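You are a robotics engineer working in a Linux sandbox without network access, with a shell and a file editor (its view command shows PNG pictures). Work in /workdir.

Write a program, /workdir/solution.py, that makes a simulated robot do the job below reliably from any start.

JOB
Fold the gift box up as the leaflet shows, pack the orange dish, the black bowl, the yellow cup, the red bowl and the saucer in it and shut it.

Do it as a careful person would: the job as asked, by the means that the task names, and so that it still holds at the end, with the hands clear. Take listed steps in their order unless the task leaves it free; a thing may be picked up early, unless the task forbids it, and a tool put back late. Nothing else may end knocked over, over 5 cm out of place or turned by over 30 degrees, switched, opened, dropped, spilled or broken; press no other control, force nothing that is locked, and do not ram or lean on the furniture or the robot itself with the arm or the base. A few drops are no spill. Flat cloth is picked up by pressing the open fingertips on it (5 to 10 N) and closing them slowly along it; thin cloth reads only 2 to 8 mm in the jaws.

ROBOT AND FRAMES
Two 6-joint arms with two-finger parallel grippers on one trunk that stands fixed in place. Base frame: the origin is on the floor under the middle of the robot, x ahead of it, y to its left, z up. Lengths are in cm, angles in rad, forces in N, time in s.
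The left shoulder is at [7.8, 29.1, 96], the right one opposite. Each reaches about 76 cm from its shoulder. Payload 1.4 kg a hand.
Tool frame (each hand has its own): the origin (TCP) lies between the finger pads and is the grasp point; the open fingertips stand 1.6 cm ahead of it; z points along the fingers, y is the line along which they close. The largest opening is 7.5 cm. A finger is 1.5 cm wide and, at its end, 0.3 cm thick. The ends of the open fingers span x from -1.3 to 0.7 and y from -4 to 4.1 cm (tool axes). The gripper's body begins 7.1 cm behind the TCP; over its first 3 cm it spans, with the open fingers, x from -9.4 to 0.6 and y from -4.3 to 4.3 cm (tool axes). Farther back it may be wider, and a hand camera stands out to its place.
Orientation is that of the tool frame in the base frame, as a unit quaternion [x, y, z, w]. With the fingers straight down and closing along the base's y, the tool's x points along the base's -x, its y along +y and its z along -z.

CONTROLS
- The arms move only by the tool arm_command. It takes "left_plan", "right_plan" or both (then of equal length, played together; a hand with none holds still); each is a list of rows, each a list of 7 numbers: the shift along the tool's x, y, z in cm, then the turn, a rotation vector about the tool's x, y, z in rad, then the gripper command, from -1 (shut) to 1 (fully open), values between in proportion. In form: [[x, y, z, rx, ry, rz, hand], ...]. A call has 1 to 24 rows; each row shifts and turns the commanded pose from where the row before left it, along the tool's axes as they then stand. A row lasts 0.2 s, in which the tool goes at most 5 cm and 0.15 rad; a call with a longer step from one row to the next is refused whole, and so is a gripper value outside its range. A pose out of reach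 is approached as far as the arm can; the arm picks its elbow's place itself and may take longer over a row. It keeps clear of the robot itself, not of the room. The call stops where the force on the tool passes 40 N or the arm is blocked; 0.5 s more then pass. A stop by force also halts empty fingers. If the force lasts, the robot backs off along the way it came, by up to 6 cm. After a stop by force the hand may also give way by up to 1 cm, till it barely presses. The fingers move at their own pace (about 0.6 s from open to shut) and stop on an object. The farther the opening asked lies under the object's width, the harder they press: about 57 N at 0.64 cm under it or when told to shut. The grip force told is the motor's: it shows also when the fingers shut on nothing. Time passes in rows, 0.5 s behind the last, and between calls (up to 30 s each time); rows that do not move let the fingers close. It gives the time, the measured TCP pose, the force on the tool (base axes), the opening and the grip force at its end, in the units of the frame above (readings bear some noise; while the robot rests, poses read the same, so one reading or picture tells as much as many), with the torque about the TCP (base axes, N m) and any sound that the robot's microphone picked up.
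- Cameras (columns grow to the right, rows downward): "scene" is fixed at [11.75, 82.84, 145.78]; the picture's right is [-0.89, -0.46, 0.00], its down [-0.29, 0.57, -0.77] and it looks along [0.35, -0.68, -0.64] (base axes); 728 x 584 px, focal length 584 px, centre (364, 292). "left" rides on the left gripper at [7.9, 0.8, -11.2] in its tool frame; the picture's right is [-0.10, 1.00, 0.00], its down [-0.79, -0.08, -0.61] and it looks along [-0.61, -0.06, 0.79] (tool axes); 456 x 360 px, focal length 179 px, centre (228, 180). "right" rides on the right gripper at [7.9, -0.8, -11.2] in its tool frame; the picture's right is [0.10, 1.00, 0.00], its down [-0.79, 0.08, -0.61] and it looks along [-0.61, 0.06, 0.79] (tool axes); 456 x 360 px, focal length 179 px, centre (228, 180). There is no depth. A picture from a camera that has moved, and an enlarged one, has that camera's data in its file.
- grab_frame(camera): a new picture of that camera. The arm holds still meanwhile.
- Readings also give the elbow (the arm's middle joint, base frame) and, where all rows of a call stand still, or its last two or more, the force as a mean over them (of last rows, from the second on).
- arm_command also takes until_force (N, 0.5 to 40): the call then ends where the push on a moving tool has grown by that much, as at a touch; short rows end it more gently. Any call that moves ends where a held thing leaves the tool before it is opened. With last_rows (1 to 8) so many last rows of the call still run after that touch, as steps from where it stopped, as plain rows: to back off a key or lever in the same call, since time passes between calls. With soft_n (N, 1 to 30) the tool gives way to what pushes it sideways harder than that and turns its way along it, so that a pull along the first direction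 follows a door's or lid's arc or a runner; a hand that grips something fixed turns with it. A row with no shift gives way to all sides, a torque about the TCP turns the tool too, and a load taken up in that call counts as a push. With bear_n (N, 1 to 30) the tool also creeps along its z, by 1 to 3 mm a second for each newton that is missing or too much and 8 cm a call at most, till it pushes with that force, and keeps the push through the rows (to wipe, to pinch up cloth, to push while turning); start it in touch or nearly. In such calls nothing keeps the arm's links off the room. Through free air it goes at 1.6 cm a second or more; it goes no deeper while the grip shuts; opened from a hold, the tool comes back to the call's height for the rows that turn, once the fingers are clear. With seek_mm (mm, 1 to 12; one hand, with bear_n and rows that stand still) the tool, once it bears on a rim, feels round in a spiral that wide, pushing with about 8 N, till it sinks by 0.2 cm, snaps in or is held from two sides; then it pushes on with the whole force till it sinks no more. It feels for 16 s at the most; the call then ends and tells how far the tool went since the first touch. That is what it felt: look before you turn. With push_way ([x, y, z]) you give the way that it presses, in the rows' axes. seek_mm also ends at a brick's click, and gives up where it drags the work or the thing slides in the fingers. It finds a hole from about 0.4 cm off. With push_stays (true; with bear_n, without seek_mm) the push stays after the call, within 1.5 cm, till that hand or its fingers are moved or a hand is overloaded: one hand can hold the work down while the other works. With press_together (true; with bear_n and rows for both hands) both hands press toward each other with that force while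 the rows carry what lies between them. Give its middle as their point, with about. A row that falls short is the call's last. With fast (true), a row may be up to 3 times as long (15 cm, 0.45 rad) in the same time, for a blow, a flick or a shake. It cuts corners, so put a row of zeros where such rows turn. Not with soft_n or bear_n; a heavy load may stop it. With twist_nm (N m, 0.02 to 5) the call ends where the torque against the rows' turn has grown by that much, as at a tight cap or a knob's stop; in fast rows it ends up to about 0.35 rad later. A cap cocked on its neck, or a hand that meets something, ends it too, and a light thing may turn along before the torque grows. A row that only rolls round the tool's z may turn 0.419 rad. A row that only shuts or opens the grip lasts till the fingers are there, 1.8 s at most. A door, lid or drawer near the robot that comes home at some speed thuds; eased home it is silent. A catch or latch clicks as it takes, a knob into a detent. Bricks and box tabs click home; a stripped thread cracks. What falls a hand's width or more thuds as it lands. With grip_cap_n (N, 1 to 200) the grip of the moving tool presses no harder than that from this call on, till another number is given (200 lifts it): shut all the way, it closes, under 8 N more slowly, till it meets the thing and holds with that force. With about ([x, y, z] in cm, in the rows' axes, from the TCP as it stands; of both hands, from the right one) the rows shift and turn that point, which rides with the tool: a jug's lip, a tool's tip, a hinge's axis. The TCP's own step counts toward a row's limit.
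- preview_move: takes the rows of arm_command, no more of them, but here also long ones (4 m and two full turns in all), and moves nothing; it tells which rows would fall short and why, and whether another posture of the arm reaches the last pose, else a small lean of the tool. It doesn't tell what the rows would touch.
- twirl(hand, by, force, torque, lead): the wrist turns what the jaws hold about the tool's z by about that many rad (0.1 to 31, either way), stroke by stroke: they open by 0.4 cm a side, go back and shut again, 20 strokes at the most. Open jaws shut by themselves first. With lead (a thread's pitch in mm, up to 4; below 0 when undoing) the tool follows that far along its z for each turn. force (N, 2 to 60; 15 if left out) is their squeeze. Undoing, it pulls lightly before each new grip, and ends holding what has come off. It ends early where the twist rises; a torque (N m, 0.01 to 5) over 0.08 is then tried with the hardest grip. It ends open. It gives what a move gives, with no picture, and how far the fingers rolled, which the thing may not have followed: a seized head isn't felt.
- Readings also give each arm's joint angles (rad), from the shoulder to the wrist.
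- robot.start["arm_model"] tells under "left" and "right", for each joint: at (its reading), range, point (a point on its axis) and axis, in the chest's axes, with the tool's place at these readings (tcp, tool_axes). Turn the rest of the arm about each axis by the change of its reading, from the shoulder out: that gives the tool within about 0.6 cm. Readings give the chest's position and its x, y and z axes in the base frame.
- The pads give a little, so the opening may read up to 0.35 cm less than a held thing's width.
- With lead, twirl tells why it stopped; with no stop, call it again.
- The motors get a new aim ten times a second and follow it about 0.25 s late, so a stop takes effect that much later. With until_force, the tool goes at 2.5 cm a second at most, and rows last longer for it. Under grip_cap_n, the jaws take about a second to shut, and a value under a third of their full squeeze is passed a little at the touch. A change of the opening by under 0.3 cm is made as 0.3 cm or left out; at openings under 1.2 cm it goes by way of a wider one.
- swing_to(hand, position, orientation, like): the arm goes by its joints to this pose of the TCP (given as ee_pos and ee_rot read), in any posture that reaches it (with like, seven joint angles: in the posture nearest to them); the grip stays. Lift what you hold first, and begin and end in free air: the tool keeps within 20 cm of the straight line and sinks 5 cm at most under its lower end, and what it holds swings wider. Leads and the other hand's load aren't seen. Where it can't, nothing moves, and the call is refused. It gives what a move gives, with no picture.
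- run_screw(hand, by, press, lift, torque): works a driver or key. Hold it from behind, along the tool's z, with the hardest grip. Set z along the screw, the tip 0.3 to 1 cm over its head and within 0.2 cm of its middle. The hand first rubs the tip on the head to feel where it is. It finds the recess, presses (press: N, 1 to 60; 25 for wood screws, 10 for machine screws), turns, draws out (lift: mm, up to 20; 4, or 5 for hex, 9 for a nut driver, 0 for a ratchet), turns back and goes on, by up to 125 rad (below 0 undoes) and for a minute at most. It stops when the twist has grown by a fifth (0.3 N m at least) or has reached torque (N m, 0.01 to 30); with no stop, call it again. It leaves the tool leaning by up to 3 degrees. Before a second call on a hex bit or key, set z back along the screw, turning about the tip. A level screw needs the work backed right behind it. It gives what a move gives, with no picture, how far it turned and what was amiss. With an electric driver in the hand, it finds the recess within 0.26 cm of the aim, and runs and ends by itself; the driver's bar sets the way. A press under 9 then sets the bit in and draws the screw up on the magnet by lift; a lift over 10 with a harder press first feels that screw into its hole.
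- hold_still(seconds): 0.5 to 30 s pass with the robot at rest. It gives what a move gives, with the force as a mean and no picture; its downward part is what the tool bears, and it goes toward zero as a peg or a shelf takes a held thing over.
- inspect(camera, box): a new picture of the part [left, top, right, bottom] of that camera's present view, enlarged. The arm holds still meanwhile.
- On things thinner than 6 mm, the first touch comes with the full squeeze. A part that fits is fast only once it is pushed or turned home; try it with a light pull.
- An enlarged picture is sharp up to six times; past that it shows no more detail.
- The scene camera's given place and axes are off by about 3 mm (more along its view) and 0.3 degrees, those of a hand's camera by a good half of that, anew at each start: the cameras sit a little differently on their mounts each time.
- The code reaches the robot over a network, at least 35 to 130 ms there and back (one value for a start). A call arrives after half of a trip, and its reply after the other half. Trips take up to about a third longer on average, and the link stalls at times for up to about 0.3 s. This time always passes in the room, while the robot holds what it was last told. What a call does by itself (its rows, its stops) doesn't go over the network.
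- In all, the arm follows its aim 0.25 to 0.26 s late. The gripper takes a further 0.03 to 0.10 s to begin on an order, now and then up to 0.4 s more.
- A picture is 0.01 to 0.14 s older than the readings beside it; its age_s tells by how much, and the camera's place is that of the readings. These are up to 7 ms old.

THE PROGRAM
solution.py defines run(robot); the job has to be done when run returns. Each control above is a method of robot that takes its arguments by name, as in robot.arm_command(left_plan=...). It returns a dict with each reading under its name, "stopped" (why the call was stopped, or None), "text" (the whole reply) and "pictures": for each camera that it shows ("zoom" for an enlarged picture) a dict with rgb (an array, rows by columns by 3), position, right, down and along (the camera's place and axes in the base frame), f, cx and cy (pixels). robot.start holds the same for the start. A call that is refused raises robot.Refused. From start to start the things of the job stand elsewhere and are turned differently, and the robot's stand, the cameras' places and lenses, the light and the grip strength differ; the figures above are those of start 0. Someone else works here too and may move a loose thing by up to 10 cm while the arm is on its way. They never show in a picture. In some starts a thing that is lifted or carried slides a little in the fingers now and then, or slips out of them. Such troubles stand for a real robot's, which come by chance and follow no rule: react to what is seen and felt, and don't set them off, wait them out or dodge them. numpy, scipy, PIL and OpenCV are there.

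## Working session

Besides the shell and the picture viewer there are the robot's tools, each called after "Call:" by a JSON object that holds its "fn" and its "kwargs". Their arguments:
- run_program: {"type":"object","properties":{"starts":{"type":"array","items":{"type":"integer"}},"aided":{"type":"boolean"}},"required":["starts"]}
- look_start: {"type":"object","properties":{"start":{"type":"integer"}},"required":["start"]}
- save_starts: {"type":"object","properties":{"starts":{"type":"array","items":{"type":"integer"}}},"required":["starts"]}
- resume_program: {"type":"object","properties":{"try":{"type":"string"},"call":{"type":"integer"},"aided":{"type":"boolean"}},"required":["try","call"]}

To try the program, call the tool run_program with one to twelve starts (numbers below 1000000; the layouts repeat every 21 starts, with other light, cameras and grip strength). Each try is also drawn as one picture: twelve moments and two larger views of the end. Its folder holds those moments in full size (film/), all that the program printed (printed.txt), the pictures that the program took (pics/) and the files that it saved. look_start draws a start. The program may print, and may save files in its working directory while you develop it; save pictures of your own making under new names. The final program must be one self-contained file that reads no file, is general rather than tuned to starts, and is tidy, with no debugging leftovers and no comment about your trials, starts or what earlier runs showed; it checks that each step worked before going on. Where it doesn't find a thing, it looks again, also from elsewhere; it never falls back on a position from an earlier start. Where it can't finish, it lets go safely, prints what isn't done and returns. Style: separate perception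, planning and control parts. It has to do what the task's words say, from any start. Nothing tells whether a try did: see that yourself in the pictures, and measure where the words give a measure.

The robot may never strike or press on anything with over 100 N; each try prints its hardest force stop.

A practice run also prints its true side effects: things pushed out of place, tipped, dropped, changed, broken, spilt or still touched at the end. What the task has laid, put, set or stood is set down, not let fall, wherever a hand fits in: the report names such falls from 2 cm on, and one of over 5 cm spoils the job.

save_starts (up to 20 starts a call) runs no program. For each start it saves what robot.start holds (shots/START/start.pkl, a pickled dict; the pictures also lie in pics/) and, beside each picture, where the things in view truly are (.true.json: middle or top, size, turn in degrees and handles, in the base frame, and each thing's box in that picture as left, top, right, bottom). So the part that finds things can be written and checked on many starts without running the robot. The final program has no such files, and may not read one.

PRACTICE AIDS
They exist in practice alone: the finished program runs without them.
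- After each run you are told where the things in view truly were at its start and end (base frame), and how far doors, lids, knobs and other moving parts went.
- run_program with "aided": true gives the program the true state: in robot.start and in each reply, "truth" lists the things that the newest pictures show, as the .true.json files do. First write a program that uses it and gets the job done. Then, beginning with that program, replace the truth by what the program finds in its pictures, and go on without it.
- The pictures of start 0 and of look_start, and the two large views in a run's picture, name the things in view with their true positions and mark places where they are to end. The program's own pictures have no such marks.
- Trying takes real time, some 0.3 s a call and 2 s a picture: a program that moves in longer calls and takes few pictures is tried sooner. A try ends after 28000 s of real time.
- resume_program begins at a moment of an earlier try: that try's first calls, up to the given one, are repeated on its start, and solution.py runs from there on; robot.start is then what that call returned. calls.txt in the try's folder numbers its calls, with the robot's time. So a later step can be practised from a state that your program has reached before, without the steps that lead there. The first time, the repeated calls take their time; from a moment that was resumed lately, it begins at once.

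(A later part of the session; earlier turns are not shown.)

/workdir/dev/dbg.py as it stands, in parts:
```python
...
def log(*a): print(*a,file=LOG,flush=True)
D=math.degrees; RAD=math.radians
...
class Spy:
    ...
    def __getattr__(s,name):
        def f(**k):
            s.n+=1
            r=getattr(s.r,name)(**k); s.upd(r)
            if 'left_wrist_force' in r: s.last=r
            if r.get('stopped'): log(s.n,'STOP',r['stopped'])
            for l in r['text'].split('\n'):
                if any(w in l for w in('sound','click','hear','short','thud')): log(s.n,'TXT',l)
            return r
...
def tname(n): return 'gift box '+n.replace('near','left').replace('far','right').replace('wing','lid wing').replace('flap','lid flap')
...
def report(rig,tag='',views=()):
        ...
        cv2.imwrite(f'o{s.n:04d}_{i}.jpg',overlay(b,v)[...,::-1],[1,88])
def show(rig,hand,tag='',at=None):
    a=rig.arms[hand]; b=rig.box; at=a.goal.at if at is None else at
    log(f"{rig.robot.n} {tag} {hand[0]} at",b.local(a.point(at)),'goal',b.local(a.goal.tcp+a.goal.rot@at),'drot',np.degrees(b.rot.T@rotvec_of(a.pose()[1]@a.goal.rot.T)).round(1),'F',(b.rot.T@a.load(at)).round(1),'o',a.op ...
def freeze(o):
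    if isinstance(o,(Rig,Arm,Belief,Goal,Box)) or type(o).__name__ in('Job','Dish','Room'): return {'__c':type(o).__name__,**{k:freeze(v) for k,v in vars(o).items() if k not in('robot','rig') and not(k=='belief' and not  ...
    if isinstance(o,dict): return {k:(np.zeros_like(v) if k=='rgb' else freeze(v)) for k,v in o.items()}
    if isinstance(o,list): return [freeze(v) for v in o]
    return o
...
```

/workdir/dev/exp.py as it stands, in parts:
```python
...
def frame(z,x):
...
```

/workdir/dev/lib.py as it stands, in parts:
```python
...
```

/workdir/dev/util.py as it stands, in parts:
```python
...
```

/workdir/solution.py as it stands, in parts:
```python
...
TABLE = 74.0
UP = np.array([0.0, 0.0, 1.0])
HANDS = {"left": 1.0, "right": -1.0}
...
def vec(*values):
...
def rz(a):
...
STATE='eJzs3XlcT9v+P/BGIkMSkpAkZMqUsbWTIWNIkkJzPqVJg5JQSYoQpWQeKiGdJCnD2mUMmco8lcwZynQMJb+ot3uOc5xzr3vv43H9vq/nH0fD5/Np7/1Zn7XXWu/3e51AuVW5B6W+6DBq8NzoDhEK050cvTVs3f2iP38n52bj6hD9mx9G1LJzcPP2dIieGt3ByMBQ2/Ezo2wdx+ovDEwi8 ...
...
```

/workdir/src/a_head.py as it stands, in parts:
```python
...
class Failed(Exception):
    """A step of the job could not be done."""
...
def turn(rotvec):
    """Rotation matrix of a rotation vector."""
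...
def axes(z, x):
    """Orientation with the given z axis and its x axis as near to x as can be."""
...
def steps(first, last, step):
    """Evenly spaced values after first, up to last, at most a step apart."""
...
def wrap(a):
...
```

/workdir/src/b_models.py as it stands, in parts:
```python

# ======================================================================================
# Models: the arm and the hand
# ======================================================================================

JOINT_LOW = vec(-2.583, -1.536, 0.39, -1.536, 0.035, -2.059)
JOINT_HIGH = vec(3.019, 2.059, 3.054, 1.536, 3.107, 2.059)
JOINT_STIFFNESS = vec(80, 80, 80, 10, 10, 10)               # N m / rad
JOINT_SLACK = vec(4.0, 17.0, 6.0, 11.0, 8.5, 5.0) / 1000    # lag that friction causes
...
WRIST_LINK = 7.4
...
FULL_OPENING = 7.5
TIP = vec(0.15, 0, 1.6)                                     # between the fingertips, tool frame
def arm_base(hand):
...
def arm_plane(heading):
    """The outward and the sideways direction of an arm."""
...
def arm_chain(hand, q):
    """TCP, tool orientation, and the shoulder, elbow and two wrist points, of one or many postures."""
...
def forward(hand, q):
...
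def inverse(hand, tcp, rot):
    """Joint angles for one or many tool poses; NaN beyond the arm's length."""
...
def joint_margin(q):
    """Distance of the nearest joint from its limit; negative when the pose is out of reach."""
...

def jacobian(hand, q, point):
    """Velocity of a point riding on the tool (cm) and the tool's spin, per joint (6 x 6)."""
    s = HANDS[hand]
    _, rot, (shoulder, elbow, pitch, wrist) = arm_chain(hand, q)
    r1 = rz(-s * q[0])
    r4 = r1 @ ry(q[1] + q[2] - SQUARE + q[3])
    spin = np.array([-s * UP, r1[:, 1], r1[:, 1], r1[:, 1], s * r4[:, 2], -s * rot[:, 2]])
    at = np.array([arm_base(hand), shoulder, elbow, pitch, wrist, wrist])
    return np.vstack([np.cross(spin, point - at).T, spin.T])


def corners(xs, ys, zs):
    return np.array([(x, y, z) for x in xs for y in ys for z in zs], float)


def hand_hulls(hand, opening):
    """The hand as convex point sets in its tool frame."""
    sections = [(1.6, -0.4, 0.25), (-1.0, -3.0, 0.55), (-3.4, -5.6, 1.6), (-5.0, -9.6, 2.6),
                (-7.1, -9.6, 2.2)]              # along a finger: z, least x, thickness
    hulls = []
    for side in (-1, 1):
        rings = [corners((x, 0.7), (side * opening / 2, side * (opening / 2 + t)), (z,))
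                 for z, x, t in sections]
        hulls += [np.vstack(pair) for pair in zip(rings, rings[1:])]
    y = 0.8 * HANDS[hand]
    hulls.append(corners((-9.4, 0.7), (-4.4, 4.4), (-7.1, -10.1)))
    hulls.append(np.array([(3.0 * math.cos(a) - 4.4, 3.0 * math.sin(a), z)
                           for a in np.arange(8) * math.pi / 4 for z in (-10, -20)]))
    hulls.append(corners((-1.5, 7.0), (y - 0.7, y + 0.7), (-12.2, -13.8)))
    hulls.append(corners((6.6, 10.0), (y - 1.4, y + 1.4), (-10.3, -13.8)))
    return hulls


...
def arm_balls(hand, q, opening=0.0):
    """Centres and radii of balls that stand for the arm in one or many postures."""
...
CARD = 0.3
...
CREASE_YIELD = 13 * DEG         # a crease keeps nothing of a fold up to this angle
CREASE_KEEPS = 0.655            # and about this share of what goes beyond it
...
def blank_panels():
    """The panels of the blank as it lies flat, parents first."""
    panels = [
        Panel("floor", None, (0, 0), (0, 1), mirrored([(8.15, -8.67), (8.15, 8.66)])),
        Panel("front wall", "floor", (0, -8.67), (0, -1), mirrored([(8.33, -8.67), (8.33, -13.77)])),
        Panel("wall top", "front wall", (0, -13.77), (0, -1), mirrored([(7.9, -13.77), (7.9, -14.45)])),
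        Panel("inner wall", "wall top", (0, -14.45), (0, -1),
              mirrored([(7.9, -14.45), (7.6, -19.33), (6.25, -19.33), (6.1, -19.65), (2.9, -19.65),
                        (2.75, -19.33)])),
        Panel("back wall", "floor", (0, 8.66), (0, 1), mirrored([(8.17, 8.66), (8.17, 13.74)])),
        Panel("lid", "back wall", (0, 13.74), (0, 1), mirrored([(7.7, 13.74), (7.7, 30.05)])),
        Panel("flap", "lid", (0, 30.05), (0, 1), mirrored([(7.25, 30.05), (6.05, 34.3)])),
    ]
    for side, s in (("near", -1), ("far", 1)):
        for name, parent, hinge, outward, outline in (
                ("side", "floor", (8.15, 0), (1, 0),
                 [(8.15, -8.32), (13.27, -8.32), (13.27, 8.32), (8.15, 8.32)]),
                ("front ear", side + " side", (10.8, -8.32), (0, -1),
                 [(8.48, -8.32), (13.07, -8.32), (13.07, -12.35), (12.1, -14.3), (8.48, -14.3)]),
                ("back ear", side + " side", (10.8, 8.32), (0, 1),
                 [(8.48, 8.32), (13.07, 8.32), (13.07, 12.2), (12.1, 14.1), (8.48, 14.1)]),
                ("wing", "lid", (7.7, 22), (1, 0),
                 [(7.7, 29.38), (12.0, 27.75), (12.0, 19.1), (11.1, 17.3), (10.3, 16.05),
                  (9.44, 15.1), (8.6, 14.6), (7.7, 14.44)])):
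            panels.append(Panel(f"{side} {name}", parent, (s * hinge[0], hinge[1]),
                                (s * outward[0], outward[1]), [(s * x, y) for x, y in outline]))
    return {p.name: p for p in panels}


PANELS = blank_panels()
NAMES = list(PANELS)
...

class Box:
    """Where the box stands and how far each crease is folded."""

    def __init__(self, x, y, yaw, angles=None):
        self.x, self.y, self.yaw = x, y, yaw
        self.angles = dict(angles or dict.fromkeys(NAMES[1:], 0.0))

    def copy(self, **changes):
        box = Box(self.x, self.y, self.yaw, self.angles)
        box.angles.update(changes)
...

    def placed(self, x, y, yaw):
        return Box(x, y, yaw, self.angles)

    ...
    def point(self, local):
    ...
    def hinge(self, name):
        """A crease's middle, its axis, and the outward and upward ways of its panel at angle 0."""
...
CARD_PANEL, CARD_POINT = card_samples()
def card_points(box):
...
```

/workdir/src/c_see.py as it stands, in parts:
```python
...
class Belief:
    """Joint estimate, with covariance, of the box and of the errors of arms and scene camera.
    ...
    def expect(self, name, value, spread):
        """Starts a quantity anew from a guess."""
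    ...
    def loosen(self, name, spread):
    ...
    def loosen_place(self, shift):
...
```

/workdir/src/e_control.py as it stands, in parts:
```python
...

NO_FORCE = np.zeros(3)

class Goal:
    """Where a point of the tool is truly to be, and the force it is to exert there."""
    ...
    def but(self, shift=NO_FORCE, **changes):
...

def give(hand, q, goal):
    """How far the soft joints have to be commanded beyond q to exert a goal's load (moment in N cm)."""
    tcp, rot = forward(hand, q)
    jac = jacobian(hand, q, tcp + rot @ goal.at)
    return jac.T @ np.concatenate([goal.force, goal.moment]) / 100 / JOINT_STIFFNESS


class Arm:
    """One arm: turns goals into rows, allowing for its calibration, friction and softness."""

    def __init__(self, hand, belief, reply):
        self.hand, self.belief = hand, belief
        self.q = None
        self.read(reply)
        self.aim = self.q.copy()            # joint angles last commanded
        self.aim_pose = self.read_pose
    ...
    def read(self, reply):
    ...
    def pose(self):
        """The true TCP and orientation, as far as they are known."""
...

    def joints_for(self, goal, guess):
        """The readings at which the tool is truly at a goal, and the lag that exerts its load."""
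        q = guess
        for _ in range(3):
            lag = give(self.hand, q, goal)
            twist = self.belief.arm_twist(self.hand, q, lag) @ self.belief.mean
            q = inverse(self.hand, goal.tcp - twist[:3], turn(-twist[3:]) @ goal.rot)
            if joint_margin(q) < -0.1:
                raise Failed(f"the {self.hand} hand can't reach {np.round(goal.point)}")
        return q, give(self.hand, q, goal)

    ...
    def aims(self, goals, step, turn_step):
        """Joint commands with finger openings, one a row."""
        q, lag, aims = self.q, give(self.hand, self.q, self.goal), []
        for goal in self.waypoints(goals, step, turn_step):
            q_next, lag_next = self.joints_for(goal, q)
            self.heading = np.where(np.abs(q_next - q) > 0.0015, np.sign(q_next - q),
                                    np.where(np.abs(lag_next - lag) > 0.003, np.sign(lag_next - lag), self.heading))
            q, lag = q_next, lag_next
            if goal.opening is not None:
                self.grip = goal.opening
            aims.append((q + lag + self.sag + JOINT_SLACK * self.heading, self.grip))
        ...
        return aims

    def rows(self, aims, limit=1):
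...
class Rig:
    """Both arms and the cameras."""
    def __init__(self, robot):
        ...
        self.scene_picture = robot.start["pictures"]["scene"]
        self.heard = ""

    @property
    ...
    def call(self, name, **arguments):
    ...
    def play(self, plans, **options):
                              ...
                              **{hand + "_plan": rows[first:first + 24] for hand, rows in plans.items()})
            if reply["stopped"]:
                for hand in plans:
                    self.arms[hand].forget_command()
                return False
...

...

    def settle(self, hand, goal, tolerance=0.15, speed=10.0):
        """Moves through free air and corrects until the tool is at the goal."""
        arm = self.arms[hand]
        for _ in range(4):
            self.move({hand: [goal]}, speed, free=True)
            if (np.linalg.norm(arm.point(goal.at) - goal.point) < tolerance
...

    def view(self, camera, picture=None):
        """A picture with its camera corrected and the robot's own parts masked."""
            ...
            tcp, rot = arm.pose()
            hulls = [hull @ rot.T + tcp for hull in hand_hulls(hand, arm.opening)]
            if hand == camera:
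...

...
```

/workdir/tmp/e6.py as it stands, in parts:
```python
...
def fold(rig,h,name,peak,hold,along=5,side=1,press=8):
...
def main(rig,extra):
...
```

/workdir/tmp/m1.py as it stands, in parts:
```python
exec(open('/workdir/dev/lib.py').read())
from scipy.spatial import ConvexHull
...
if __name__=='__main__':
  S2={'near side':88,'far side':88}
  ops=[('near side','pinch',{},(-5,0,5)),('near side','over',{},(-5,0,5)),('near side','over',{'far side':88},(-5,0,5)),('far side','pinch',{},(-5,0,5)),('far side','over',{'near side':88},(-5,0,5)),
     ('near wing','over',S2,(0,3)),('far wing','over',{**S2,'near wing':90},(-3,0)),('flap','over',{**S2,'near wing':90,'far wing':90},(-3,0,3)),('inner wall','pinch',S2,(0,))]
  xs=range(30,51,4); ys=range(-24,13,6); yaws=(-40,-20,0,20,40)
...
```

```bash
cd /workdir && python3 - <<'E'
s=open('src/b_models.py').read()
a=s.index('def jacobian'); b=s.index('def corners')
s=s[:a]+'''def jacobian(hand, q, point):
    """Velocity of a point riding on the tool (cm) and the tool's spin, per joint (6 x 6)."""
    s = HANDS[hand]
    _, rot, (shoulder, elbow, pitch, wrist) = arm_chain(hand, q)
    side = arm_plane(-s * q[..., 0])[1]
    across = np.cross(wrist - pitch, side) / WRIST_LINK
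    spin = np.stack([0 * side - s * UP, side, side, side, s * across, -s * rot[..., 2]], -2)
    at = np.stack([0 * side + arm_base(hand), shoulder, elbow, pitch, wrist, wrist], -2)
    return np.concatenate([np.cross(spin, point[..., None, :] - at), spin], -1).swapaxes(-1, -2)


def give(hand, q, point, force, moment):
    """How far the soft joints have to be commanded beyond q to exert a load (moment in N cm)."""
    load = np.concatenate([force, moment], -1)
    return dot(jacobian(hand, q, point).swapaxes(-1, -2), load[..., None, :]) / 100 / JOINT_STIFFNESS


'''+s[b:]
s=s.replace('''def hand_hulls(hand, opening):
    """The hand as convex point sets in its tool frame."""''','''def hand_hulls(opening):
    """The hand as convex point sets in its tool frame: two fingers of four parts, body and camera."""''')
s=s.replace('''    y = 0.8 * HANDS[hand]
''','').replace("(y - 0.7, y + 0.7)","(-1.5, 1.5)").replace("(y - 1.4, y + 1.4)","(-2.2, 2.2)")
s=s.replace('''    def placed(self''','''    def fold(self, name):
        """A panel's angle; the inner wall's is taken over both creases at the top of the front wall."""
        return sum(self.angles[crease] for crease in creases_of(name))

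    def folded(self, name, angle):
        return self.copy(**dict.fromkeys(creases_of(name), angle / len(creases_of(name))))

    def placed(self''')
s=s.replace('''class Box:
''','''def creases_of(name):
    return ["wall top", "inner wall"] if name == "inner wall" else [name]


def kept_angle(name, peak):
    """The angle that a panel springs back to from its farthest fold."""
    return CREASE_KEEPS * max(0.0, peak - CREASE_YIELD * len(creases_of(name)))


def peak_for(name, angle):
    return angle / CREASE_KEEPS + CREASE_YIELD * len(creases_of(name))


def crease_moment(name, angle, rest):
    """What it takes to hold a panel at an angle, when it lay at rest at another."""
    return PANELS[name].stiffness / len(creases_of(name)) * (angle - max(rest, kept_angle(name, angle)))


class Box:
''')
open('src/b_models.py','w').write(s)

s=open('src/e_control.py').read()
a=s.index('NO_FORCE = '); b=s.index('def give'); c=s.index('class Arm')
goal=s[a:b]
s=s[:a]+s[c:]
s=s.replace("hand_hulls(hand, arm.opening)","hand_hulls(arm.opening)")
s=s.replace("give(self.hand, q, goal)","self.lag_for(q, goal)").replace("give(self.hand, self.q, self.goal)","self.lag_for(self.q, self.goal)")
s=s.replace('''    def joints_for(self''','''    def lag_for(self, q, goal):
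        tcp, rot = forward(self.hand, q)
        return give(self.hand, q, tcp + rot @ goal.at, goal.force, goal.moment)

    def posture(self):
        """The joint angles of a faultless arm that had its tool where this one truly is."""
        q = inverse(self.hand, *self.pose())
        return q if joint_margin(q) > -0.2 else self.q

    def joints_for(self''')
s=s.replace('''    def settle(self, hand, goal, tolerance=0.15, speed=10.0):''','''    def settle(self, hand, goal, tolerance=0.25, speed=10.0):''').replace("for _ in range(4):\n            self.move({hand: [goal]}","for _ in range(3):\n            self.move({hand: [goal]}")
open('src/e_control.py','w').write(s)
open('src/d_plan.py','w').write('''

# ======================================================================================
# Planning: the hand's poses for each operation
# ======================================================================================

'''+goal+'''class Section:
    """The cross-section of a crease at a place along it, with a hand that stands across it.

    The hand can be either way round (flip) and lean along the crease; it rolls about the crease.
    """

    def __init__(self, box, name, along, flip, lean):
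        at, self.axis, self.out, self.up = box.hinge(creases_of(name)[0])
        self.name, self.rest = name, box.fold(name)
        self.origin = at + along * self.axis
        self.link = PANELS["wall top"].length if name == "inner wall" else 0.0
        self.length = INNER_WALL_DEPTH if name == "inner wall" else PANELS[name].length
        self.upright = turn(self.out * lean) @ axes(-self.up, flip * self.axis)
        self.outer = vec(0, np.sign(self.upright[:, 1] @ self.out), 0)
        self.corner = 0.5 * abs(math.sin(lean))         # a leaning fingertip's corner is lower by this

    def spin(self, angle):
        return turn(self.axis * angle)

    def on_panel(self, angle, out, up=0.0):
        return (self.origin + self.link * self.spin(angle / 2) @ self.out
                + self.spin(angle) @ (out * self.out + up * self.up))

    def edge(self, angle):
        """The outer corner of the panel's free edge."""
        return self.on_panel(angle, self.length, -CARD / 2)

    def foot(self, inset):
        """Where a fingertip rests on the neighbouring panel."""
        return self.origin - inset * self.out + (CARD / 2 + self.corner) * self.up

    def span(self, foot, roll):
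        """The panel's angle and the jaws' opening when its edge sticks to the rolled outer finger."""
        angles = np.arange(self.rest, self.rest + 1.2, 0.01)
        edges = np.array([self.edge(a) for a in angles]) - foot
        k = np.abs(edges @ self.spin(roll) @ self.up - edges[0] @ self.spin(LEVEL_ROLL) @ self.up).argmin()
        return angles[k], edges[k] @ self.spin(roll) @ self.out

    def pinch(self, foot, roll, width, opening=None, press=0.0, moment=0.0):
        """The inner fingertip at foot, the outer one width away."""
        return Goal(foot, self.spin(roll) @ self.upright, TIP - self.outer * width / 2,
                    width if opening is None else opening, -press * UP, moment * self.axis)

    def fork(self, angle, bite, press=0.0, inner_gap=0.0, outer_gap=0.0):
        """The jaws astride the panel, holding it at an angle unless there are gaps."""
        roll = max(0.0, angle - SQUARE)
        slant = angle - roll
        width = (bite * math.cos(slant) + CARD) / math.sin(slant)
        opening = min(width + inner_gap + outer_gap, FULL_OPENING)
        tip = self.edge(angle) + self.spin(roll) @ ((outer_gap - opening / 2) * self.out
                                                    + (self.corner - bite) * self.up)
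        if inner_gap:
            return Goal(tip, self.spin(roll) @ self.upright, TIP, opening)
        moment = crease_moment(self.name, angle, self.rest) * self.axis + np.cross(tip - self.origin, press * UP)
        return Goal(tip, self.spin(roll) @ self.upright, TIP, max(0.0, width - 0.35), -press * UP, moment)

    def grip(self, angle, out, opening=0.0):
        """The jaws flat on the panel's faces, their tips that far out from the crease."""
        moment = 0.0 if opening else crease_moment(self.name, angle, self.rest)
        return Goal(self.on_panel(angle, out), self.spin(angle - SQUARE) @ self.upright, TIP, opening,
                    moment=moment * self.axis)


INNER_WALL_DEPTH = 4.88         # between the tabs
LEVEL_ROLL = -2.3 * DEG         # one open fingertip on the card, the other on the table
LEANS = np.arange(-40, 41, 8) * DEG


class Operation:
    """Something that one hand does to a panel, with the other hand holding the box down if need be."""

    holding = None

    def __init__(self, name):
        self.name = name

    def styles(self, box):
        """The ways of standing to the crease: place along it, flip and lean."""
        panel = PANELS[self.name]
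        rim = (panel.outline - panel.hinge[:2]) @ np.column_stack([panel.outward[:2], panel.axis[:2]])
        edge = rim[rim[:, 0] > panel.length - 0.01, 1]
        places = np.linspace(edge.min() + 2.5, edge.max() - 2.5, 3) if self.name != "inner wall" else [0.0]
        return itertools.product(places, (1, -1), LEANS)

    def section(self, box, style):
        return Section(box, self.name, *style)

    def awkwardness(self, style):
        return abs(style[2]) + 0.02 * abs(style[0])

    def support(self, box, style):
        """Points that have to be over the table."""
        crease = self.section(box, style)
        return [crease.origin + k * crease.axis for k in (-2, 2)]


class Prise(Operation):
    """Lifts a flat panel: one fingertip presses beside the crease, the other takes the edge, the hand rolls."""

    ROLL = 34 * DEG
    PRESS = (24.0, 13.0)

    def foot(self, crease):
        return crease.foot(min(0.9 + 4 * crease.rest, 6.9 - (crease.edge(crease.rest) - crease.origin) @ crease.out))

    def shapes(self, box):
        return [box, box.folded(self.name, box.fold(self.name) + self.ROLL)]

    def goals(self, box, style):
        crease = self.section(box, style)
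        return [crease.pinch(self.foot(crease), LEVEL_ROLL, 7.45, press=self.PRESS[0]),
                crease.pinch(self.foot(crease), self.ROLL, 5.8, press=self.PRESS[1])]


class Bend(Operation):
    """Folds a raised panel: the jaws close astride its edge, then the hand rolls about the crease."""

    PRESS = 8.0

    def __init__(self, name, peak):
        super().__init__(name)
        self.peak = peak

    def bite(self, crease):
        return float(np.clip((crease.edge(crease.rest) - crease.origin) @ crease.up - 0.2, 1.3, 2.6))

    def angles(self, box):
        return [max(box.fold(self.name), 20 * DEG), min(SQUARE, self.peak), self.peak]

    def shapes(self, box):
        return [box.folded(self.name, angle) for angle in self.angles(box)]

    def goals(self, box, style):
        crease = self.section(box, style)
        first, *others = self.angles(box)
        return [crease.fork(first, self.bite(crease), 0, 0.7, 0.7)] + [
            crease.fork(angle, self.bite(crease), self.PRESS) for angle in others]


class Hold:
    """Presses the box onto the table with shut fingers."""

    name = None

    def __init__(self, spots, press):
        self.spots, self.press = spots, press

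    def styles(self, box):
        leans = [vec(0, 0, 0)] + [rz(a) @ vec(22 * DEG, 0, 0) for a in np.arange(8) * 45 * DEG]
        return itertools.product(self.spots, leans, np.arange(6) * 60 * DEG)

    def awkwardness(self, style):
        return 0.5 * np.linalg.norm(style[1])

    def support(self, box, style):
        return [box.point((*style[0], 0))]

    def goals(self, box, style):
        spot, lean, spin = style
        rot = box.rot @ turn(lean) @ axes(-UP, rz(spin)[:, 0])
        return [Goal(box.point((*spot, CARD)), rot, TIP, 0.0, -self.press * UP)]


class Swing(Operation):
    """Folds an ear: the jaws take it from above and turn about its upright crease."""

    OUT, BITE = 3.6, 2.4
    holding = Hold([(-4, -4), (4, -4), (-4, 4), (4, 4), (0, 17), (0, 25), (0, -16.5)], 14.0)

    def __init__(self, name, peak):
        super().__init__(name)
        self.peak = peak

    def styles(self, box):
        upward = np.sign(box.hinge(self.name)[1][2])
        return itertools.product([upward * (2.27 - self.BITE)], (1, -1), upward * SQUARE + LEANS[2:-2])

    def awkwardness(self, style):
        return abs(abs(style[2]) - SQUARE)

    def support(self, box, style):
        return [box.point((0, 0, 0))]

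    def angles(self, box):
        return np.linspace(box.fold(self.name), self.peak, 4)

    def shapes(self, box):
        return [box.folded(self.name, angle) for angle in self.angles(box)]

    def goals(self, box, style):
        crease = self.section(box, style)
        return [crease.grip(angle, self.OUT, 1.0) for angle in self.angles(box)]


# ======================================================================================
# Planning: reach, clearance, routes and the place of the box
# ======================================================================================
# A margin is positive when all is well; one unit is about a centimetre or a tenth of a radian.

HAND_PARTS = hand_hulls(0.0)[4:]
HAND_PLANES = [np.unique(ConvexHull(part).equations.round(5), axis=0) for part in HAND_PARTS]
PLATFORM_FRONT, PLATFORM_TOP = 16.3, 89.0
BENT_ELBOW = 0.68
AMPLE = 1.5


def hand_margin(goal, points, gripped):
    """Clearance of the hand from the table and from points, of which some may be between the jaws."""
    local = (points - goal.tcp) @ goal.rot
    from_finger = np.column_stack([local[:, 0], np.abs(local[:, 1]) - goal.opening / 2, local[:, 2]])[~gripped]
    margin = AMPLE
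    for k, planes in enumerate(HAND_PLANES):
        near = from_finger if k < 4 else local
        if len(near):
            margin = min(margin, (near @ planes[:, :3].T + planes[:, 3]).max(1).min() - (0.15 if k < 2 else 0.5))
    for k, hull in enumerate(hand_hulls(goal.opening)):
        if k not in (0, 4):
            margin = min(margin, (hull @ goal.rot[2]).min() + goal.tcp[2] - TABLE - (0.5 if k in (1, 5) else 1.0))
    return margin


def posture_margin(q):
    return np.minimum(10 * joint_margin(q) - 1, np.nan_to_num(10 * (q[..., 2] - BENT_ELBOW), nan=-9))


class Places:
    """Many places of the box at once, as rows of x, y and yaw."""

    def __init__(self, rows):
        self.rows = np.array(rows, float)
        out, side = arm_plane(self.rows[:, 2])
        self.rot = np.stack([out, side, 0 * out + UP], -1)
        self.shift = self.rows * vec(1, 1, 0)

    def points(self, point):
        return self.rot @ point + self.shift

    def postures(self, hand, goal):
        """Joint angles at a goal of the box frame, and those to command for its load."""
        q = inverse(hand, self.points(goal.tcp), self.rot @ goal.rot)
        return q, q + give(hand, q, self.points(goal.point), self.rot @ goal.force, self.rot @ goal.moment)

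    def reach_margin(self, hand, goals):
        margins = []
        for goal in goals:
            q, command = self.postures(hand, goal)
            wrist_lag = np.nan_to_num(np.linalg.norm((command - q)[:, 3:], axis=1))
            margins += [posture_margin(q), 10 * joint_margin(command), 20 * (0.28 - wrist_lag)]
        return np.min(margins, 0)


def balls_margin(first, second):
    """The least gap between each posture's balls and a set of other balls."""
    (centres, radii), (others, other_radii) = first, second
    gaps = np.linalg.norm(centres[..., None, :] - others.reshape(-1, 3), axis=-1)
    return (gaps - radii[:, None] - np.resize(other_radii, gaps.shape[-1])).min((-1, -2))


class Way:
    """One way of doing an operation, with its goals in the box frame."""

    def __init__(self, hand, style, goals, support, margin, awkwardness):
        self.hand, self.style, self.goals, self.support = hand, style, goals, support
        self.margin, self.awkwardness = margin, awkwardness
        self.holder = None


class Planner:
    def __init__(self, room):
        self.room = room

    def room_margin(self, balls, tree):
        """Clearance of postures from the robot's platform and from a tree of points."""
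        centres, radii = balls
        beyond = np.maximum(centres[..., [0, 2]] - vec(PLATFORM_FRONT, PLATFORM_TOP), 0)
        platform = (np.linalg.norm(beyond, axis=-1) - radii)[..., :-4].min(-1) - 1
        return np.minimum(platform, (tree.query(centres, distance_upper_bound=15)[0] - radii).min(-1))

    def ways(self, operation, box, shapes=None):
        """The ways in which a hand keeps clear of the box itself."""
        box = box.placed(0, 0, 0)
        clouds = []
        for shape in shapes or operation.shapes(box):
            points = card_points(shape.placed(0, 0, 0))
            raised = points[:, 2] > TABLE + 0.6
            gripped = np.isin(CARD_PANEL, [NAMES.index(n) for n in creases_of(operation.name) if n])
            clouds.append((points[raised], gripped[raised]))
        ways = []
        for style in operation.styles(box):
            goals = operation.goals(box, style)
            margin = min(hand_margin(goal, *cloud) for goal, cloud in zip(itertools.cycle(goals), clouds))
            if margin > 0:
                ways += [Way(hand, style, goals, operation.support(box, style), margin, operation.awkwardness(style))
                         for hand in HANDS]
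        return ways

    def way_margin(self, way, places):
        support = np.min([self.room.table_margin(places.points(point)) for point in way.support], 0)
        return np.minimum(np.minimum(places.reach_margin(way.hand, way.goals), support - 1), way.margin)

    def ranked(self, ways, box):
        """The ways that are open where the box stands, with their margins and balls, likely best first."""
        place = Places([(box.x, box.y, box.yaw)])
        rated = [(self.way_margin(way, place)[0], way) for way in ways]
        tree = cKDTree(self.room.obstacles())
        found = []
        for margin, way in rated:
            if margin > 0:
                q = np.concatenate([q for goal in way.goals for q in place.postures(way.hand, goal)])
                balls = arm_balls(way.hand, q, max(goal.opening for goal in way.goals))
                margin = min(margin, self.room_margin((balls[0][::2], balls[1]), tree).min())
                if margin > 0:
                    found.append((margin, way, balls))
        return sorted(found, key=lambda row: row[1].awkwardness - row[0])

    def choose(self, operation, box):
        """The best way of doing an operation where the box stands, or None."""
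        workers = self.ranked(self.ways(operation, box), box)
        if not operation.holding or not workers:
            return workers[0][1] if workers else None
        holders = self.ranked(self.ways(operation.holding, box, operation.shapes(box)), box)
        best, best_score = None, -math.inf
        for (margin, way, balls), (hold_margin, holder, hold_balls) in itertools.product(workers, holders):
            awkwardness = way.awkwardness + holder.awkwardness
            if holder.hand != way.hand and min(margin, hold_margin) - awkwardness > best_score:
                least = min(margin, hold_margin, balls_margin(balls, hold_balls).min() / 2 - 0.5)
                if least > 0 and least - awkwardness > best_score:
                    best, best_score, way.holder = way, least - awkwardness, holder
        return best

    def route(self, hand, start, end, opening, box, other_balls):
        """Goals that take a hand from one posture to another, clear of everything."""
        points = card_points(box)
        tree = cKDTree(np.vstack([self.room.obstacles(), points[points[:, 2] > TABLE + 0.6]]))

        def margins(q):
            centres, radii = balls = arm_balls(hand, q, opening)
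            return np.min([self.room_margin(balls, tree), (centres[..., 2] - radii).min(-1) - TABLE,
                           balls_margin(balls, other_balls) - 2], 0)

        def lifted(q, height):
            tcp, rot = forward(hand, q)
            raised = inverse(hand, tcp + height * UP, rot)
            return raised if posture_margin(raised) > -0.5 else q - vec(0, height / 50, 0, 0, 0, 0)

        generator = np.random.default_rng(0)
        ends = np.minimum(margins(np.array([start, end])), 2.5) - 0.3
        for attempt in range(400):
            height = (0, 4, 8, 14)[attempt % 4]
            vias = [start, lifted(start, height), lifted(end, height), end]
            if attempt >= 4:
                via = (vias[1] + vias[2]) / 2 + generator.normal(size=6) * min(0.6, 0.1 + attempt / 300)
                if posture_margin(via) < 0:
                    continue
                vias.insert(2, via)
            path = np.array([a + part * (b - a) for a, b in zip(vias, vias[1:])
                             for part in steps(0, 1, 0.07 / (np.abs((b - a) * vec(1, 1, 1, 0.6, 0.6, 0.6)).max() + 1e-6))])
            tcps, rots = forward(hand, path)
            wanted = np.min([ends[k] + 0.3 * np.linalg.norm(tcps - forward(hand, q)[0], axis=1)
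                             for k, q in enumerate((start, end))], 0)
            if (margins(path) >= np.minimum(wanted, 2.5)).all():
                return [Goal(tcp + rot @ TIP, rot, TIP, opening) for tcp, rot in zip(tcps, rots)]
        raise Failed(f"no clear route for the {hand} hand")
''')
E
cat > src/f_job.py <<'E'


# ======================================================================================
# The job
# ======================================================================================

class Job:
    def __init__(self, rig, room):
        self.rig, self.room, self.planner = rig, room, Planner(room)
        self.arms, self.belief = rig.arms, rig.belief

    @property
    def box(self):
        return self.rig.box

    # ---- Moving about and looking ----

    def travel(self, hand, goal):
        """Takes a hand through free air to a goal."""
        arm, other = self.arms[hand], self.arms[OTHER[hand]]
        route = self.planner.route(hand, arm.posture(), inverse(hand, goal.tcp, goal.rot), goal.opening, self.box,
                                   arm_balls(other.hand, other.posture(), other.opening))
        self.rig.move({hand: route}, 22, free=True)

    def rest(self, hand):
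        goal = Goal(vec(27, 44 * HANDS[hand], TABLE + 24), axes(-UP, (-1, 0, 0)), TIP, 3.0)
        if np.linalg.norm(self.arms[hand].point() - goal.point) > 5:
            self.travel(hand, goal)

    def look(self, *cameras):
        return self.belief.update([self.rig.view(camera) for camera in cameras])

    def expect_fold(self, name, angle, spread):
        for crease in creases_of(name):
            self.belief.expect(crease, angle / len(creases_of(name)), spread if crease == name else 0.05)

    def get_ready(self, operation, height):
        """Brings the hands into place for an operation; returns the working hand and its crease."""
        way = self.planner.choose(operation, self.box)
        if way is None:
            raise Failed(f"no way to reach the {operation.name}")
        if way.holder:
            self.hold(operation.holding, way.holder)
        else:
            self.rest(OTHER[way.hand])
        self.travel(way.hand, unloaded(operation.goals(self.box, way.style)[0]).but(height * UP))
        self.look(way.hand)
        return way.hand, way.style

    def hold(self, holding, way):
        goal = holding.goals(self.box, way.style)[0]
        self.rest(OTHER[way.hand])
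        self.travel(way.hand, unloaded(goal).but(5 * UP))
        self.look(way.hand)
        goal = holding.goals(self.box, way.style)[0]
        self.rig.settle(way.hand, unloaded(goal).but(UP), 0.4)
        self.rig.move({way.hand: [unloaded(goal), goal]}, 5)

    def lift(self, hand, height):
        """Takes the load off a hand and raises it."""
        arm = self.arms[hand]
        goal = unloaded(arm.goal).but(point=arm.point(arm.goal.at))
        self.rig.move({hand: [goal, goal.but(height * UP)]}, 10, free=True)

    def insist(self, hand, path, speed, **options):
        """Follows a path under load.  Jaws that close round a turning panel may be taken for a lost grip."""
        arm = self.arms[hand]
        for _ in range(4):
            if self.rig.move({hand: path}, speed, **options):
                return True
            if "left the tool" not in self.rig.stopped:
                return False
            misses = [np.linalg.norm(arm.point(goal.at) - goal.point) for goal in path]
            path = path[min(int(np.argmin(misses)) + 1, len(path) - 1):]
        return False

    # ---- Folding ----

    def prise(self, name):
        operation = Prise(name)
        hand, style = self.get_ready(operation, 4)
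        arm, crease = self.arms[hand], operation.section(self.box, style)
        first, last = operation.PRESS
        start = crease.pinch(operation.foot(crease), LEVEL_ROLL, 7.45)
        self.rig.settle(hand, start.but(UP))
        self.rig.move({hand: [start, start.but(force=-first * UP)]}, 4)
        foot = arm.point(start.at)
        width = crease.span(foot, LEVEL_ROLL)[1]
        self.rig.move({hand: [crease.pinch(foot, LEVEL_ROLL, width, width - 0.8, first)]}, 4, dwell=4, grip_cap_n=15)
        path = []
        for part in steps(0, 1, 0.17):
            roll = LEVEL_ROLL + part * (operation.ROLL - LEVEL_ROLL)
            angle, width = crease.span(foot, roll)
            path.append(crease.pinch(foot, roll, width, width - 0.8, first + part ** 2 * (last - first),
                                     crease_moment(name, angle, crease.rest)))
        self.insist(hand, path, 4, dwell=10)
        angle = max(crease.rest, kept_angle(name, angle))
        back = [goal.but(force=goal.force / 2, opening=min(7.45, goal.opening + 1.2 + 0.3 * k))
                for k, goal in enumerate(path[-2::-1])]
        self.insist(hand, back + [unloaded(back[-1]).but(4 * UP)], 6)
        self.expect_fold(name, angle, 8 * DEG)
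        self.belief.loosen_place(0.4)
        self.look(hand)

    def take_edge(self, operation):
        """Folds a raised panel to the operation's peak and keeps hold of it."""
        hand, style = self.get_ready(operation, 4.5)
        crease = operation.section(self.box, style)
        bite = operation.bite(crease)
        self.rig.settle(hand, crease.fork(crease.rest, bite, 0, 0.7, 0.7), speed=8)
        self.rig.move({hand: [crease.fork(crease.rest, bite, operation.PRESS)]}, 4, dwell=2, grip_cap_n=200)
        self.insist(hand, [crease.fork(angle, bite, operation.PRESS)
                           for angle in steps(crease.rest, operation.peak, 5 * DEG)], 5)
        return hand, style, bite

    def let_go(self, operation, hand, style, bite, box):
        """Lets a panel spring back slowly, so that it doesn't flick the box away."""
        rest = max(box.fold(operation.name), kept_angle(operation.name, operation.peak))
        crease = operation.section(box.folded(operation.name, rest), style)
        path = [crease.fork(angle, bite, 4) for angle in steps(operation.peak, rest, 6 * DEG)]
        path += [crease.fork(rest, bite, 0, gap / 2, gap) for gap in steps(0, 1.6, 0.25)]
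        self.insist(hand, path + [path[-1].but((bite + 3) * UP)], 7)
        self.expect_fold(operation.name, rest, 10 * DEG)
        self.belief.loosen_place(0.8)

    def bend(self, name, peak):
        operation = Bend(name, peak)
        hand, style, bite = self.take_edge(operation)
        self.rig.call("hold_still", seconds=5)
        self.let_go(operation, hand, style, bite, self.box)
        for child, panel in PANELS.items():
            if panel.parent == name and peak > 130 * DEG:
                self.belief.loosen(child, 8 * DEG)
        self.look(hand)

    def swing(self, name, peak):
        operation = Swing(name, peak)
        hand, style = self.get_ready(operation, 5)
        crease = operation.section(self.box, style)
        self.rig.settle(hand, crease.grip(crease.rest, operation.OUT, 2.5), 0.3, 8)
        self.rig.move({hand: [crease.grip(crease.rest, operation.OUT)]}, 4, dwell=3, grip_cap_n=25)
        self.insist(hand, [crease.grip(angle, operation.OUT) for angle in steps(crease.rest, peak, 7 * DEG)], 8)
        self.rig.call("hold_still", seconds=4)
        crease.rest = max(crease.rest, kept_angle(name, peak))
        path = [crease.grip(angle, operation.OUT) for angle in steps(peak, crease.rest, 7 * DEG)]
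        path += [crease.grip(crease.rest, operation.OUT, opening) for opening in steps(0.3, 2.7, 0.6)]
        self.insist(hand, path + [path[-1].but(6 * UP)], 8)
        self.expect_fold(name, crease.rest, 10 * DEG)
        self.belief.loosen(PANELS[name].parent, 2 * DEG)
        self.belief.loosen_place(0.2)
        self.look(hand)
        self.lift(OTHER[hand], 6)

    def carry(self, name, target):
        """Slides the box to a place, holding it by a raised side."""
        operation = Bend(name, max(SQUARE, self.box.fold(name)))
        hand, style, bite = self.take_edge(operation)
        start = self.box
        shift = vec(target.x - start.x, target.y - start.y, target.yaw - start.yaw)
        boxes = [start.placed(*(vec(start.x, start.y, start.yaw) + part * shift))
                 for part in steps(0, 1, 1 / (np.linalg.norm(shift * vec(1, 1, 20)) + 1))]
        self.insist(hand, [operation.section(box, style).fork(operation.peak, bite, 5) for box in boxes], 6)
        for key, value in zip(("x", "y", "yaw"), (target.x, target.y, target.yaw)):
            self.belief.expect(key, value, 0.01)
        self.let_go(operation, hand, style, bite, boxes[-1])
        self.look(hand)
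E
python3 - <<'E'
s=open('/workdir/src/d_plan.py').read()
s=s.replace('''class Section:''','''def unloaded(goal):
    return goal.but(force=NO_FORCE, moment=NO_FORCE)


class Section:''')
open('/workdir/src/d_plan.py','w').write(s)
s=open('/workdir/src/e_control.py').read()
s=s.replace('''        self.heard = ""
''','''        self.heard = self.stopped = ""
''').replace('''            if reply["stopped"]:
''','''            if reply["stopped"]:
                self.stopped = reply["stopped"]
''')
open('/workdir/src/e_control.py','w').write(s)
s=open('/workdir/dev/dbg.py').read()
a=s.index('def freeze')
s=s[:a]+'''def freeze(job):
    r=job.rig.robot; job.rig.robot=None; pic=job.rig.scene_picture; job.rig.scene_picture={**pic,'rgb':np.zeros_like(pic['rgb'])}
    try: return pickle.dumps((r.n,r.truth,job))
    finally: job.rig.robot=r; job.rig.scene_picture=pic
import sys, types
_m=sys.modules.setdefault('sol',types.ModuleType('sol'))
for _k,_v in list(globals().items()):
    if isinstance(_v,type) and _v.__module__==Job.__module__: setattr(_m,_k,_v)
for _k,_v in vars(_m).items():
    if isinstance(_v,type): _v.__module__='sol'
def mark(job,tag=''):
    open(f's{job.rig.robot.n}.pkl','wb').write(zlib.compress(freeze(job))); log('MARK',job.rig.robot.n,tag)
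class FakeRoom:
    def __init__(s,edge): s.edge=edge
    def table_margin(s,p): return p[...,0]-s.edge
    def obstacles(s): return np.array([[s.edge+42,y,z] for y in range(-20,21,2) for z in range(74,100,2)],float)
FakeRoom.__module__='sol'; _m.FakeRoom=FakeRoom
def tfold(rig,n): return RAD(rig.robot.truth[tname(n)]['now'])
CHEAT=False
_update=Belief.update
def update(self,views,*a,**k):
    rig=JOB.rig; before=(self.mean.copy(),self.cov.copy()); ok=_update(self,views,*a,**k)
    pickle.dump((before,[{k:v for k,v in vars(w).items() if k!='log'} for w in views],rig.robot.fresh,self.mean),open(f'v{rig.robot.n:04d}.pkl','wb'))
    report(rig,'look' if ok else 'NOFIT',views)
    if CHEAT:
        b=self.box; t=rig.robot.fresh.get('gift box'); bad=[n for n in NAMES[1:] if tname(n) in rig.robot.fresh and abs(wrap(tfold(rig,n)-b.angles[n]))>.07 and n!='wall top']
        if bad or not ok or (t and math.hypot(t['centre'][0]-b.x,t['centre'][1]-b.y)>1.0):
            self.mean,self.cov=before; from_truth(rig)
            for n in NAMES[1:]:
                if tname(n) in rig.robot.fresh: self.expect(n,tfold(rig,n),.01)
            ok=_update(self,views); log('   CHEAT',bad,ok)
    return ok
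Belief.update=update
_choose=Planner.choose
def choose(self,op,box):
    t=time.time(); w=_choose(self,op,box)
    log(' choose',type(op).__name__,op.name,w and (w.hand,[round(float(x),2) for x in w.style if np.ndim(x)==0],w.holder and (w.holder.style[0],np.degrees(w.holder.style[1]).round(),round(D(w.holder.style[2])))),f'{time.time()-t:.1f}s'); return w
Planner.choose=choose
_move=Rig.move
VERB=True
def move(self,goals,speed=10.0,free=False,**k):
    r=_move(self,goals,speed,free,**k)
    if VERB and not free:
        for h in goals: show(self,h,'',goals[h][-1].at,goals[h][-1])
    return r
Rig.move=move
def run(robot):
    global JOB
    try:
        if STATE:
            n,truth,JOB=pickle.loads(zlib.decompress(base64.b64decode(STATE))); JOB.rig.robot=Spy(robot,n); JOB.rig.robot.truth=truth
        else: JOB=start(Rig(Spy(robot,0)))
        main(JOB)
    except Exception: log(traceback.format_exc()[-1100:])
def from_truth(rig):
    t=rig.robot.truth['gift box']
    for n,v,s in(('x',t['centre'][0],.3),('y',t['centre'][1],.3),('yaw',RAD(t['yaw']),.015)): rig.belief.expect(n,v,s)
'''
s=s.replace('''def show(rig,hand,tag='',at=None):
    a=rig.arms[hand]; b=rig.box; at=a.goal.at if at is None else at''','''def show(rig,hand,tag='',at=None,goal=None):
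    a=rig.arms[hand]; b=rig.box; goal=goal or a.goal; at=goal.at if at is None else at''').replace("b.local(a.goal.tcp+a.goal.rot@at)","b.local(goal.tcp+goal.rot@at).round(1)").replace("@a.goal.rot.T)).round(1)","@goal.rot.T)).round()").replace("b.local(a.point(at)),","b.local(a.point(at)).round(1),").replace("(b.rot.T@a.load(at)).round(1)","(b.rot.T@a.load(at)).round()")
s=s.replace("log(s.n,'STOP',r['stopped'])","log(s.n,'STOP',r['stopped'][:75])")
open('/workdir/dev/dbg.py','w').write(s)
E
cat > tmp/t.py <<'E'
exec(open('/workdir/dev/lib.py').read())
import time
class FakeRoom:
    def __init__(s,edge): s.edge=edge
    def table_margin(s,p): return p[...,0]-s.edge
    def obstacles(s): return np.array([[s.edge+42,y,z] for y in range(-20,21,2) for z in range(74,100,2)],float)
P=Planner(FakeRoom(23))
xs=range(34,53,3); ys=range(-24,7,5); yaws=(-20,-10,0,10,20,30)
pl=Places([(x,y,w*DEG) for x in xs for w in yaws for y in ys])
def B(**k): return Box(0,0,0).copy(**{n.replace('_',' '):v*DEG for n,v in k.items()})
S=dict(near_side=88,far_side=88); E4=dict(S,near_front_ear=85,far_front_ear=85,near_back_ear=85,far_back_ear=85)
ops=[(Prise('near side'),B()),(Bend('near side',147*DEG),B(near_side=20)),(Bend('far side',147*DEG),B(near_side=88,far_side=20))]+[(Swing(n,143*DEG),B(**S)) for n in NAMES if 'ear' in n[-3:]]+[(Prise('inner wall'),B(**E4)),(Bend('inner wall',115*DEG),B(**E4).folded('inner wall',.3)),(Bend('near wing',150*DEG),B(**E4,near_wing=20)),(Bend('far wing',150*DEG),B(**E4,near_wing=90,far_wing=20)),(Bend('flap',150*DEG),B(**E4,near_wing=90,far_wing=90,flap=20))]
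for op,b in ops:
    t=time.time(); W=P.ways(op,b)
    if not W: print(op.name,'none'); continue
    M=np.array([P.way_margin(w,pl) for w in W]); k=M.argmax(0); m=M.max(0)
    c=np.array(['.' if v<0 else W[i].hand[0] if v<.7 else W[i].hand[0].upper() for i,v in zip(k,m)]).reshape(len(xs),len(yaws),len(ys))
    print(type(op).__name__,op.name,len(W),round(time.time()-t,1),round(max(w.margin for w in W),2))
    for x,r in zip(xs,c): print(x,'  '.join(''.join(q) for q in r))
E
python3 tmp/t.py
```

```text
Prise near side 96 0.2 1.5
34 RRRRLLL  RRRLLLL  RRRRLLL  RRRRLLL  RRRRRLL  RRRRRLL
37 RRRRRRL  RRRRRLL  RRRRRLL  RRRRLLL  RRRRRLL  RRRRLLL
40 RRRRRRR  RRRRRRL  RRRRRLL  RRRRRLL  RRRLLLL  RRRLLLL
43 RRRRRRR  RRRRRRR  RRRRRRL  RRRLLLL  RRLLLLL  RRLLLLL
46 RRRRRRR  RRRRRRR  RRRRRRL  RRRLLLL  RRLLLLL  RRLLLLL
49 RRRRRRR  RRRRRRR  rRRRRLL  rrrlLLL  RllLLLL  RRLLLLL
52 RRRRRRR  RRRRRRr  .rrrrll  ...llLL  r.llLLL  RrlLLLL
Bend near side 92 0.3 1.5
34 RRRRRRR  rRRRRRR  .lRLLLL  lLLLLLL  LLLLLLL  LLLLLLL
37 RRRRRRR  .rRRRRR  ...lllr  llLLLLL  LLLLLLL  LLLLLLL
40 rRRRRRR  ..rRRRR  .......  .llLLLL  lLLLLLL  LLLLLLL
43 .rRRRRR  .....rr  .......  ...lll.  llLLLLL  LLLLLLL
46 ...RRRR  .......  .......  .......  .lllLLL  lLLLLLL
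49 ....rrr  .......  .......  .......  ...lll.  .llLLLL
52 .......  .......  .......  .......  .......  ..lllLL
Bend far side 32 0.2 0.43
34 rrrrrll  rrrrrrl  rrrrrll  rrrrrll  rrrrrll  rrrrrll
37 rrrrrll  rrrrrll  rrrrrll  rrrrrll  rrrrrrl  rrrrrll
40 rrrrrrl  rrrrrll  rrrrrll  rrrrrll  rrrrrll  rrrrlll
43 rrrrr..  rrrr..l  rrrrrll  rrrrr.l  rrr...l  rrr..ll
46 rrrr...  rrrr...  rrrrr.l  rr.....  rr.....  rr....l
49 rrr....  rrrr...  .......  ......l  .......  r......
52 .rr....  .......  .......  .......  .......  .......
Swing near front ear 16 0.1 0.84
34 Rr.llLL  RRRRlLL  RRRRRlL  RRRRRRL  RRRRRRR  RRRRRRR
37 RRRllLL  RRRRllL  RRRRRlL  RRRRRRR  RRRRRRR  RRRRRRR
40 RRRlllL  RRRRllL  RRRRRll  RRRRRRl  RRRRRRR  RRRRRRR
43 RRRlllL  RRRRlll  RRRRRrl  RRRRRRR  RRRRRRR  RRRRRRr
46 RRR.lll  RRRRlll  RRRRRll  RRRRRRr  RRRRRRr  RRRRRrr
49 RRr.lll  RRRR.ll  RRRRRll  RRRRRrr  RRRRrrr  RRRRrrr
52 RRr.lll  RRRR.ll  RRRRrrl  RRRrrrr  rRrrrrr  rrrrrrr
Swing near back ear 16 0.1 0.83
34 RRRLLLL  RRRRLLL  RRRRRrL  RRRRRrr  RRRRRRr  RRRRRRr
37 RRRLLLL  RRRRLLL  RRRRrlL  RRRRRrr  RRRRRrr  RRRRRRr
40 RRRLLLL  RRRrLLL  RRRRrLL  RRRRrrr  RRRRRrr  RRRRRRr
43 RRrlLLL  RRRrLLL  RRRrrLL  RRRRrrr  RRRRRrr  RRRRRrr
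46 RrrllLL  RRrrLLL  RRRrrLL  RRRrrrl  RRRRrrr  RRRRRrr
49 rrrlllL  RrrrllL  RRrrrLL  RRRrrrl  RRRrrrr  RRRRrrr
52 rrrllll  rrrrlll  RrrrrlL  RRrrrrl  RRrrrr.  RRRrrrr
Swing far front ear 16 0.1 0.79
34 rrrrrr.  rrrrrrr  rrrrrrr  rrrrrrr  .rrrrrr  ..rrrrr
37 rrrrrr.  rrrrrrr  rrrrrrr  rrrrrrr  .rrrrrr  ..rrrr.
40 rrrrrrr  rrrrrrr  rrrrrrr  rrrrrrr  .rrrrr.  ..rr...
43 rrrrrrr  rrrrrr.  rrrrrr.  rrrrrr.  .rrr...  .......
46 rrrrrr.  rrrrr..  rrrrr..  .rr....  .......  .......
49 rrrrr..  rrrr...  .......  .......  .......  .......
52 rrr....  ..r....  .......  .......  .......  .......
Swing far back ear 16 0.1 0.81
34 ...llll  ...llll  ...llll  r..llll  rr...ll  rrrr..l
37 ....lll  ...llll  ...llll  r..llll  rrr.lll  rrrr..l
40 .....ll  ....lll  ....lll  r...lll  rrr.lll  rrrr..l
43 .......  .....ll  .....ll  rr..lll  rr..lll  rrr..ll
46 .......  .......  .....ll  r....ll  rr...ll  rr...ll
49 .......  .......  .......  ......l  r.....l  r....ll
52 .......  .......  .......  .......  .......  r......
inner wall none
Bend inner wall 40 0.1 1.5
34 RRRRRRL  RRRRRRL  RRRRRRR  RRRRRRR  RRRRRRR  RRRRRRR
37 RRRRRRL  RRRRRRL  RRRRRRR  RRRRRRR  RRRRRRR  RRRRRRR
40 RRRRRRL  RRRRRRL  RRRRRRR  RRRRRRR  RRRRRRR  RRRRRRR
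43 RRRRRRL  RRRRRRL  RRRRRRR  RRRRRRR  RRRRRRR  RRRRRRR
46 RRRRRRL  RRRRRRL  RRRRRRR  RRRRRRR  RRRRRRR  RRRRRRR
49 RRRRRRL  RRRRRRR  RRRRRRR  RRRRRRR  RRRRRRR  RRRRRRR
52 RRRRRRL  RRRRRRL  RRRRRRR  RRRRRRR  RRRRRRR  RRRRRRR
Bend near wing 66 0.3 1.19
34 .......  .......  lll....  .......  .......  .......
37 .......  .......  .......  Lllll..  .......  .......
40 .......  .......  .......  llll...  lllllll  .......
43 .......  .......  .......  lll....  LLLLll.  lllllll
46 .......  .......  .......  l......  LLlll..  LLLLLLl
49 .......  .......  .......  .......  lllll..  LLLLLll
52 .......  .......  .......  .......  llll...  LLLLlll
Bend far wing 2 0.1 0.01
34 ..lllll  lll...l  .......  r......  rr.....  rrr....
37 ....lll  lllllll  ..l....  r......  r......  rr.....
40 .......  ..lllll  ..ll..l  .......  r......  rr.....
43 .......  ....lll  ..lllll  ...l...  .......  rr.....
46 .......  .......  ..lllll  ...ll.l  .......  r......
49 .......  .......  .......  ...llll  .......  r......
52 .......  .......  .......  ...llll  .....ll  .......
Bend flap 16 0.2 0.68
34 rllllll  rllllll  rrlllll  rrrllll  .......  .......
37 lllllll  rllllll  rrlllll  rrrllll  rrrrlll  .......
40 lllllll  rllllll  rrlllll  rrrllll  rrrrlll  .......
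43 .llllll  rllllll  rrlllll  rrrllll  rrrrlll  rrrrrll
46 .llllll  .llllll  rrlllll  rrrllll  rrrrlll  rrrrrll
49 .llllll  ..lllll  r.lllll  rr.llll  rrr.lll  rrrrrll
52 ..lllll  ..lllll  r..llll  rr.llll  rrr.lll  rrrr.ll
```

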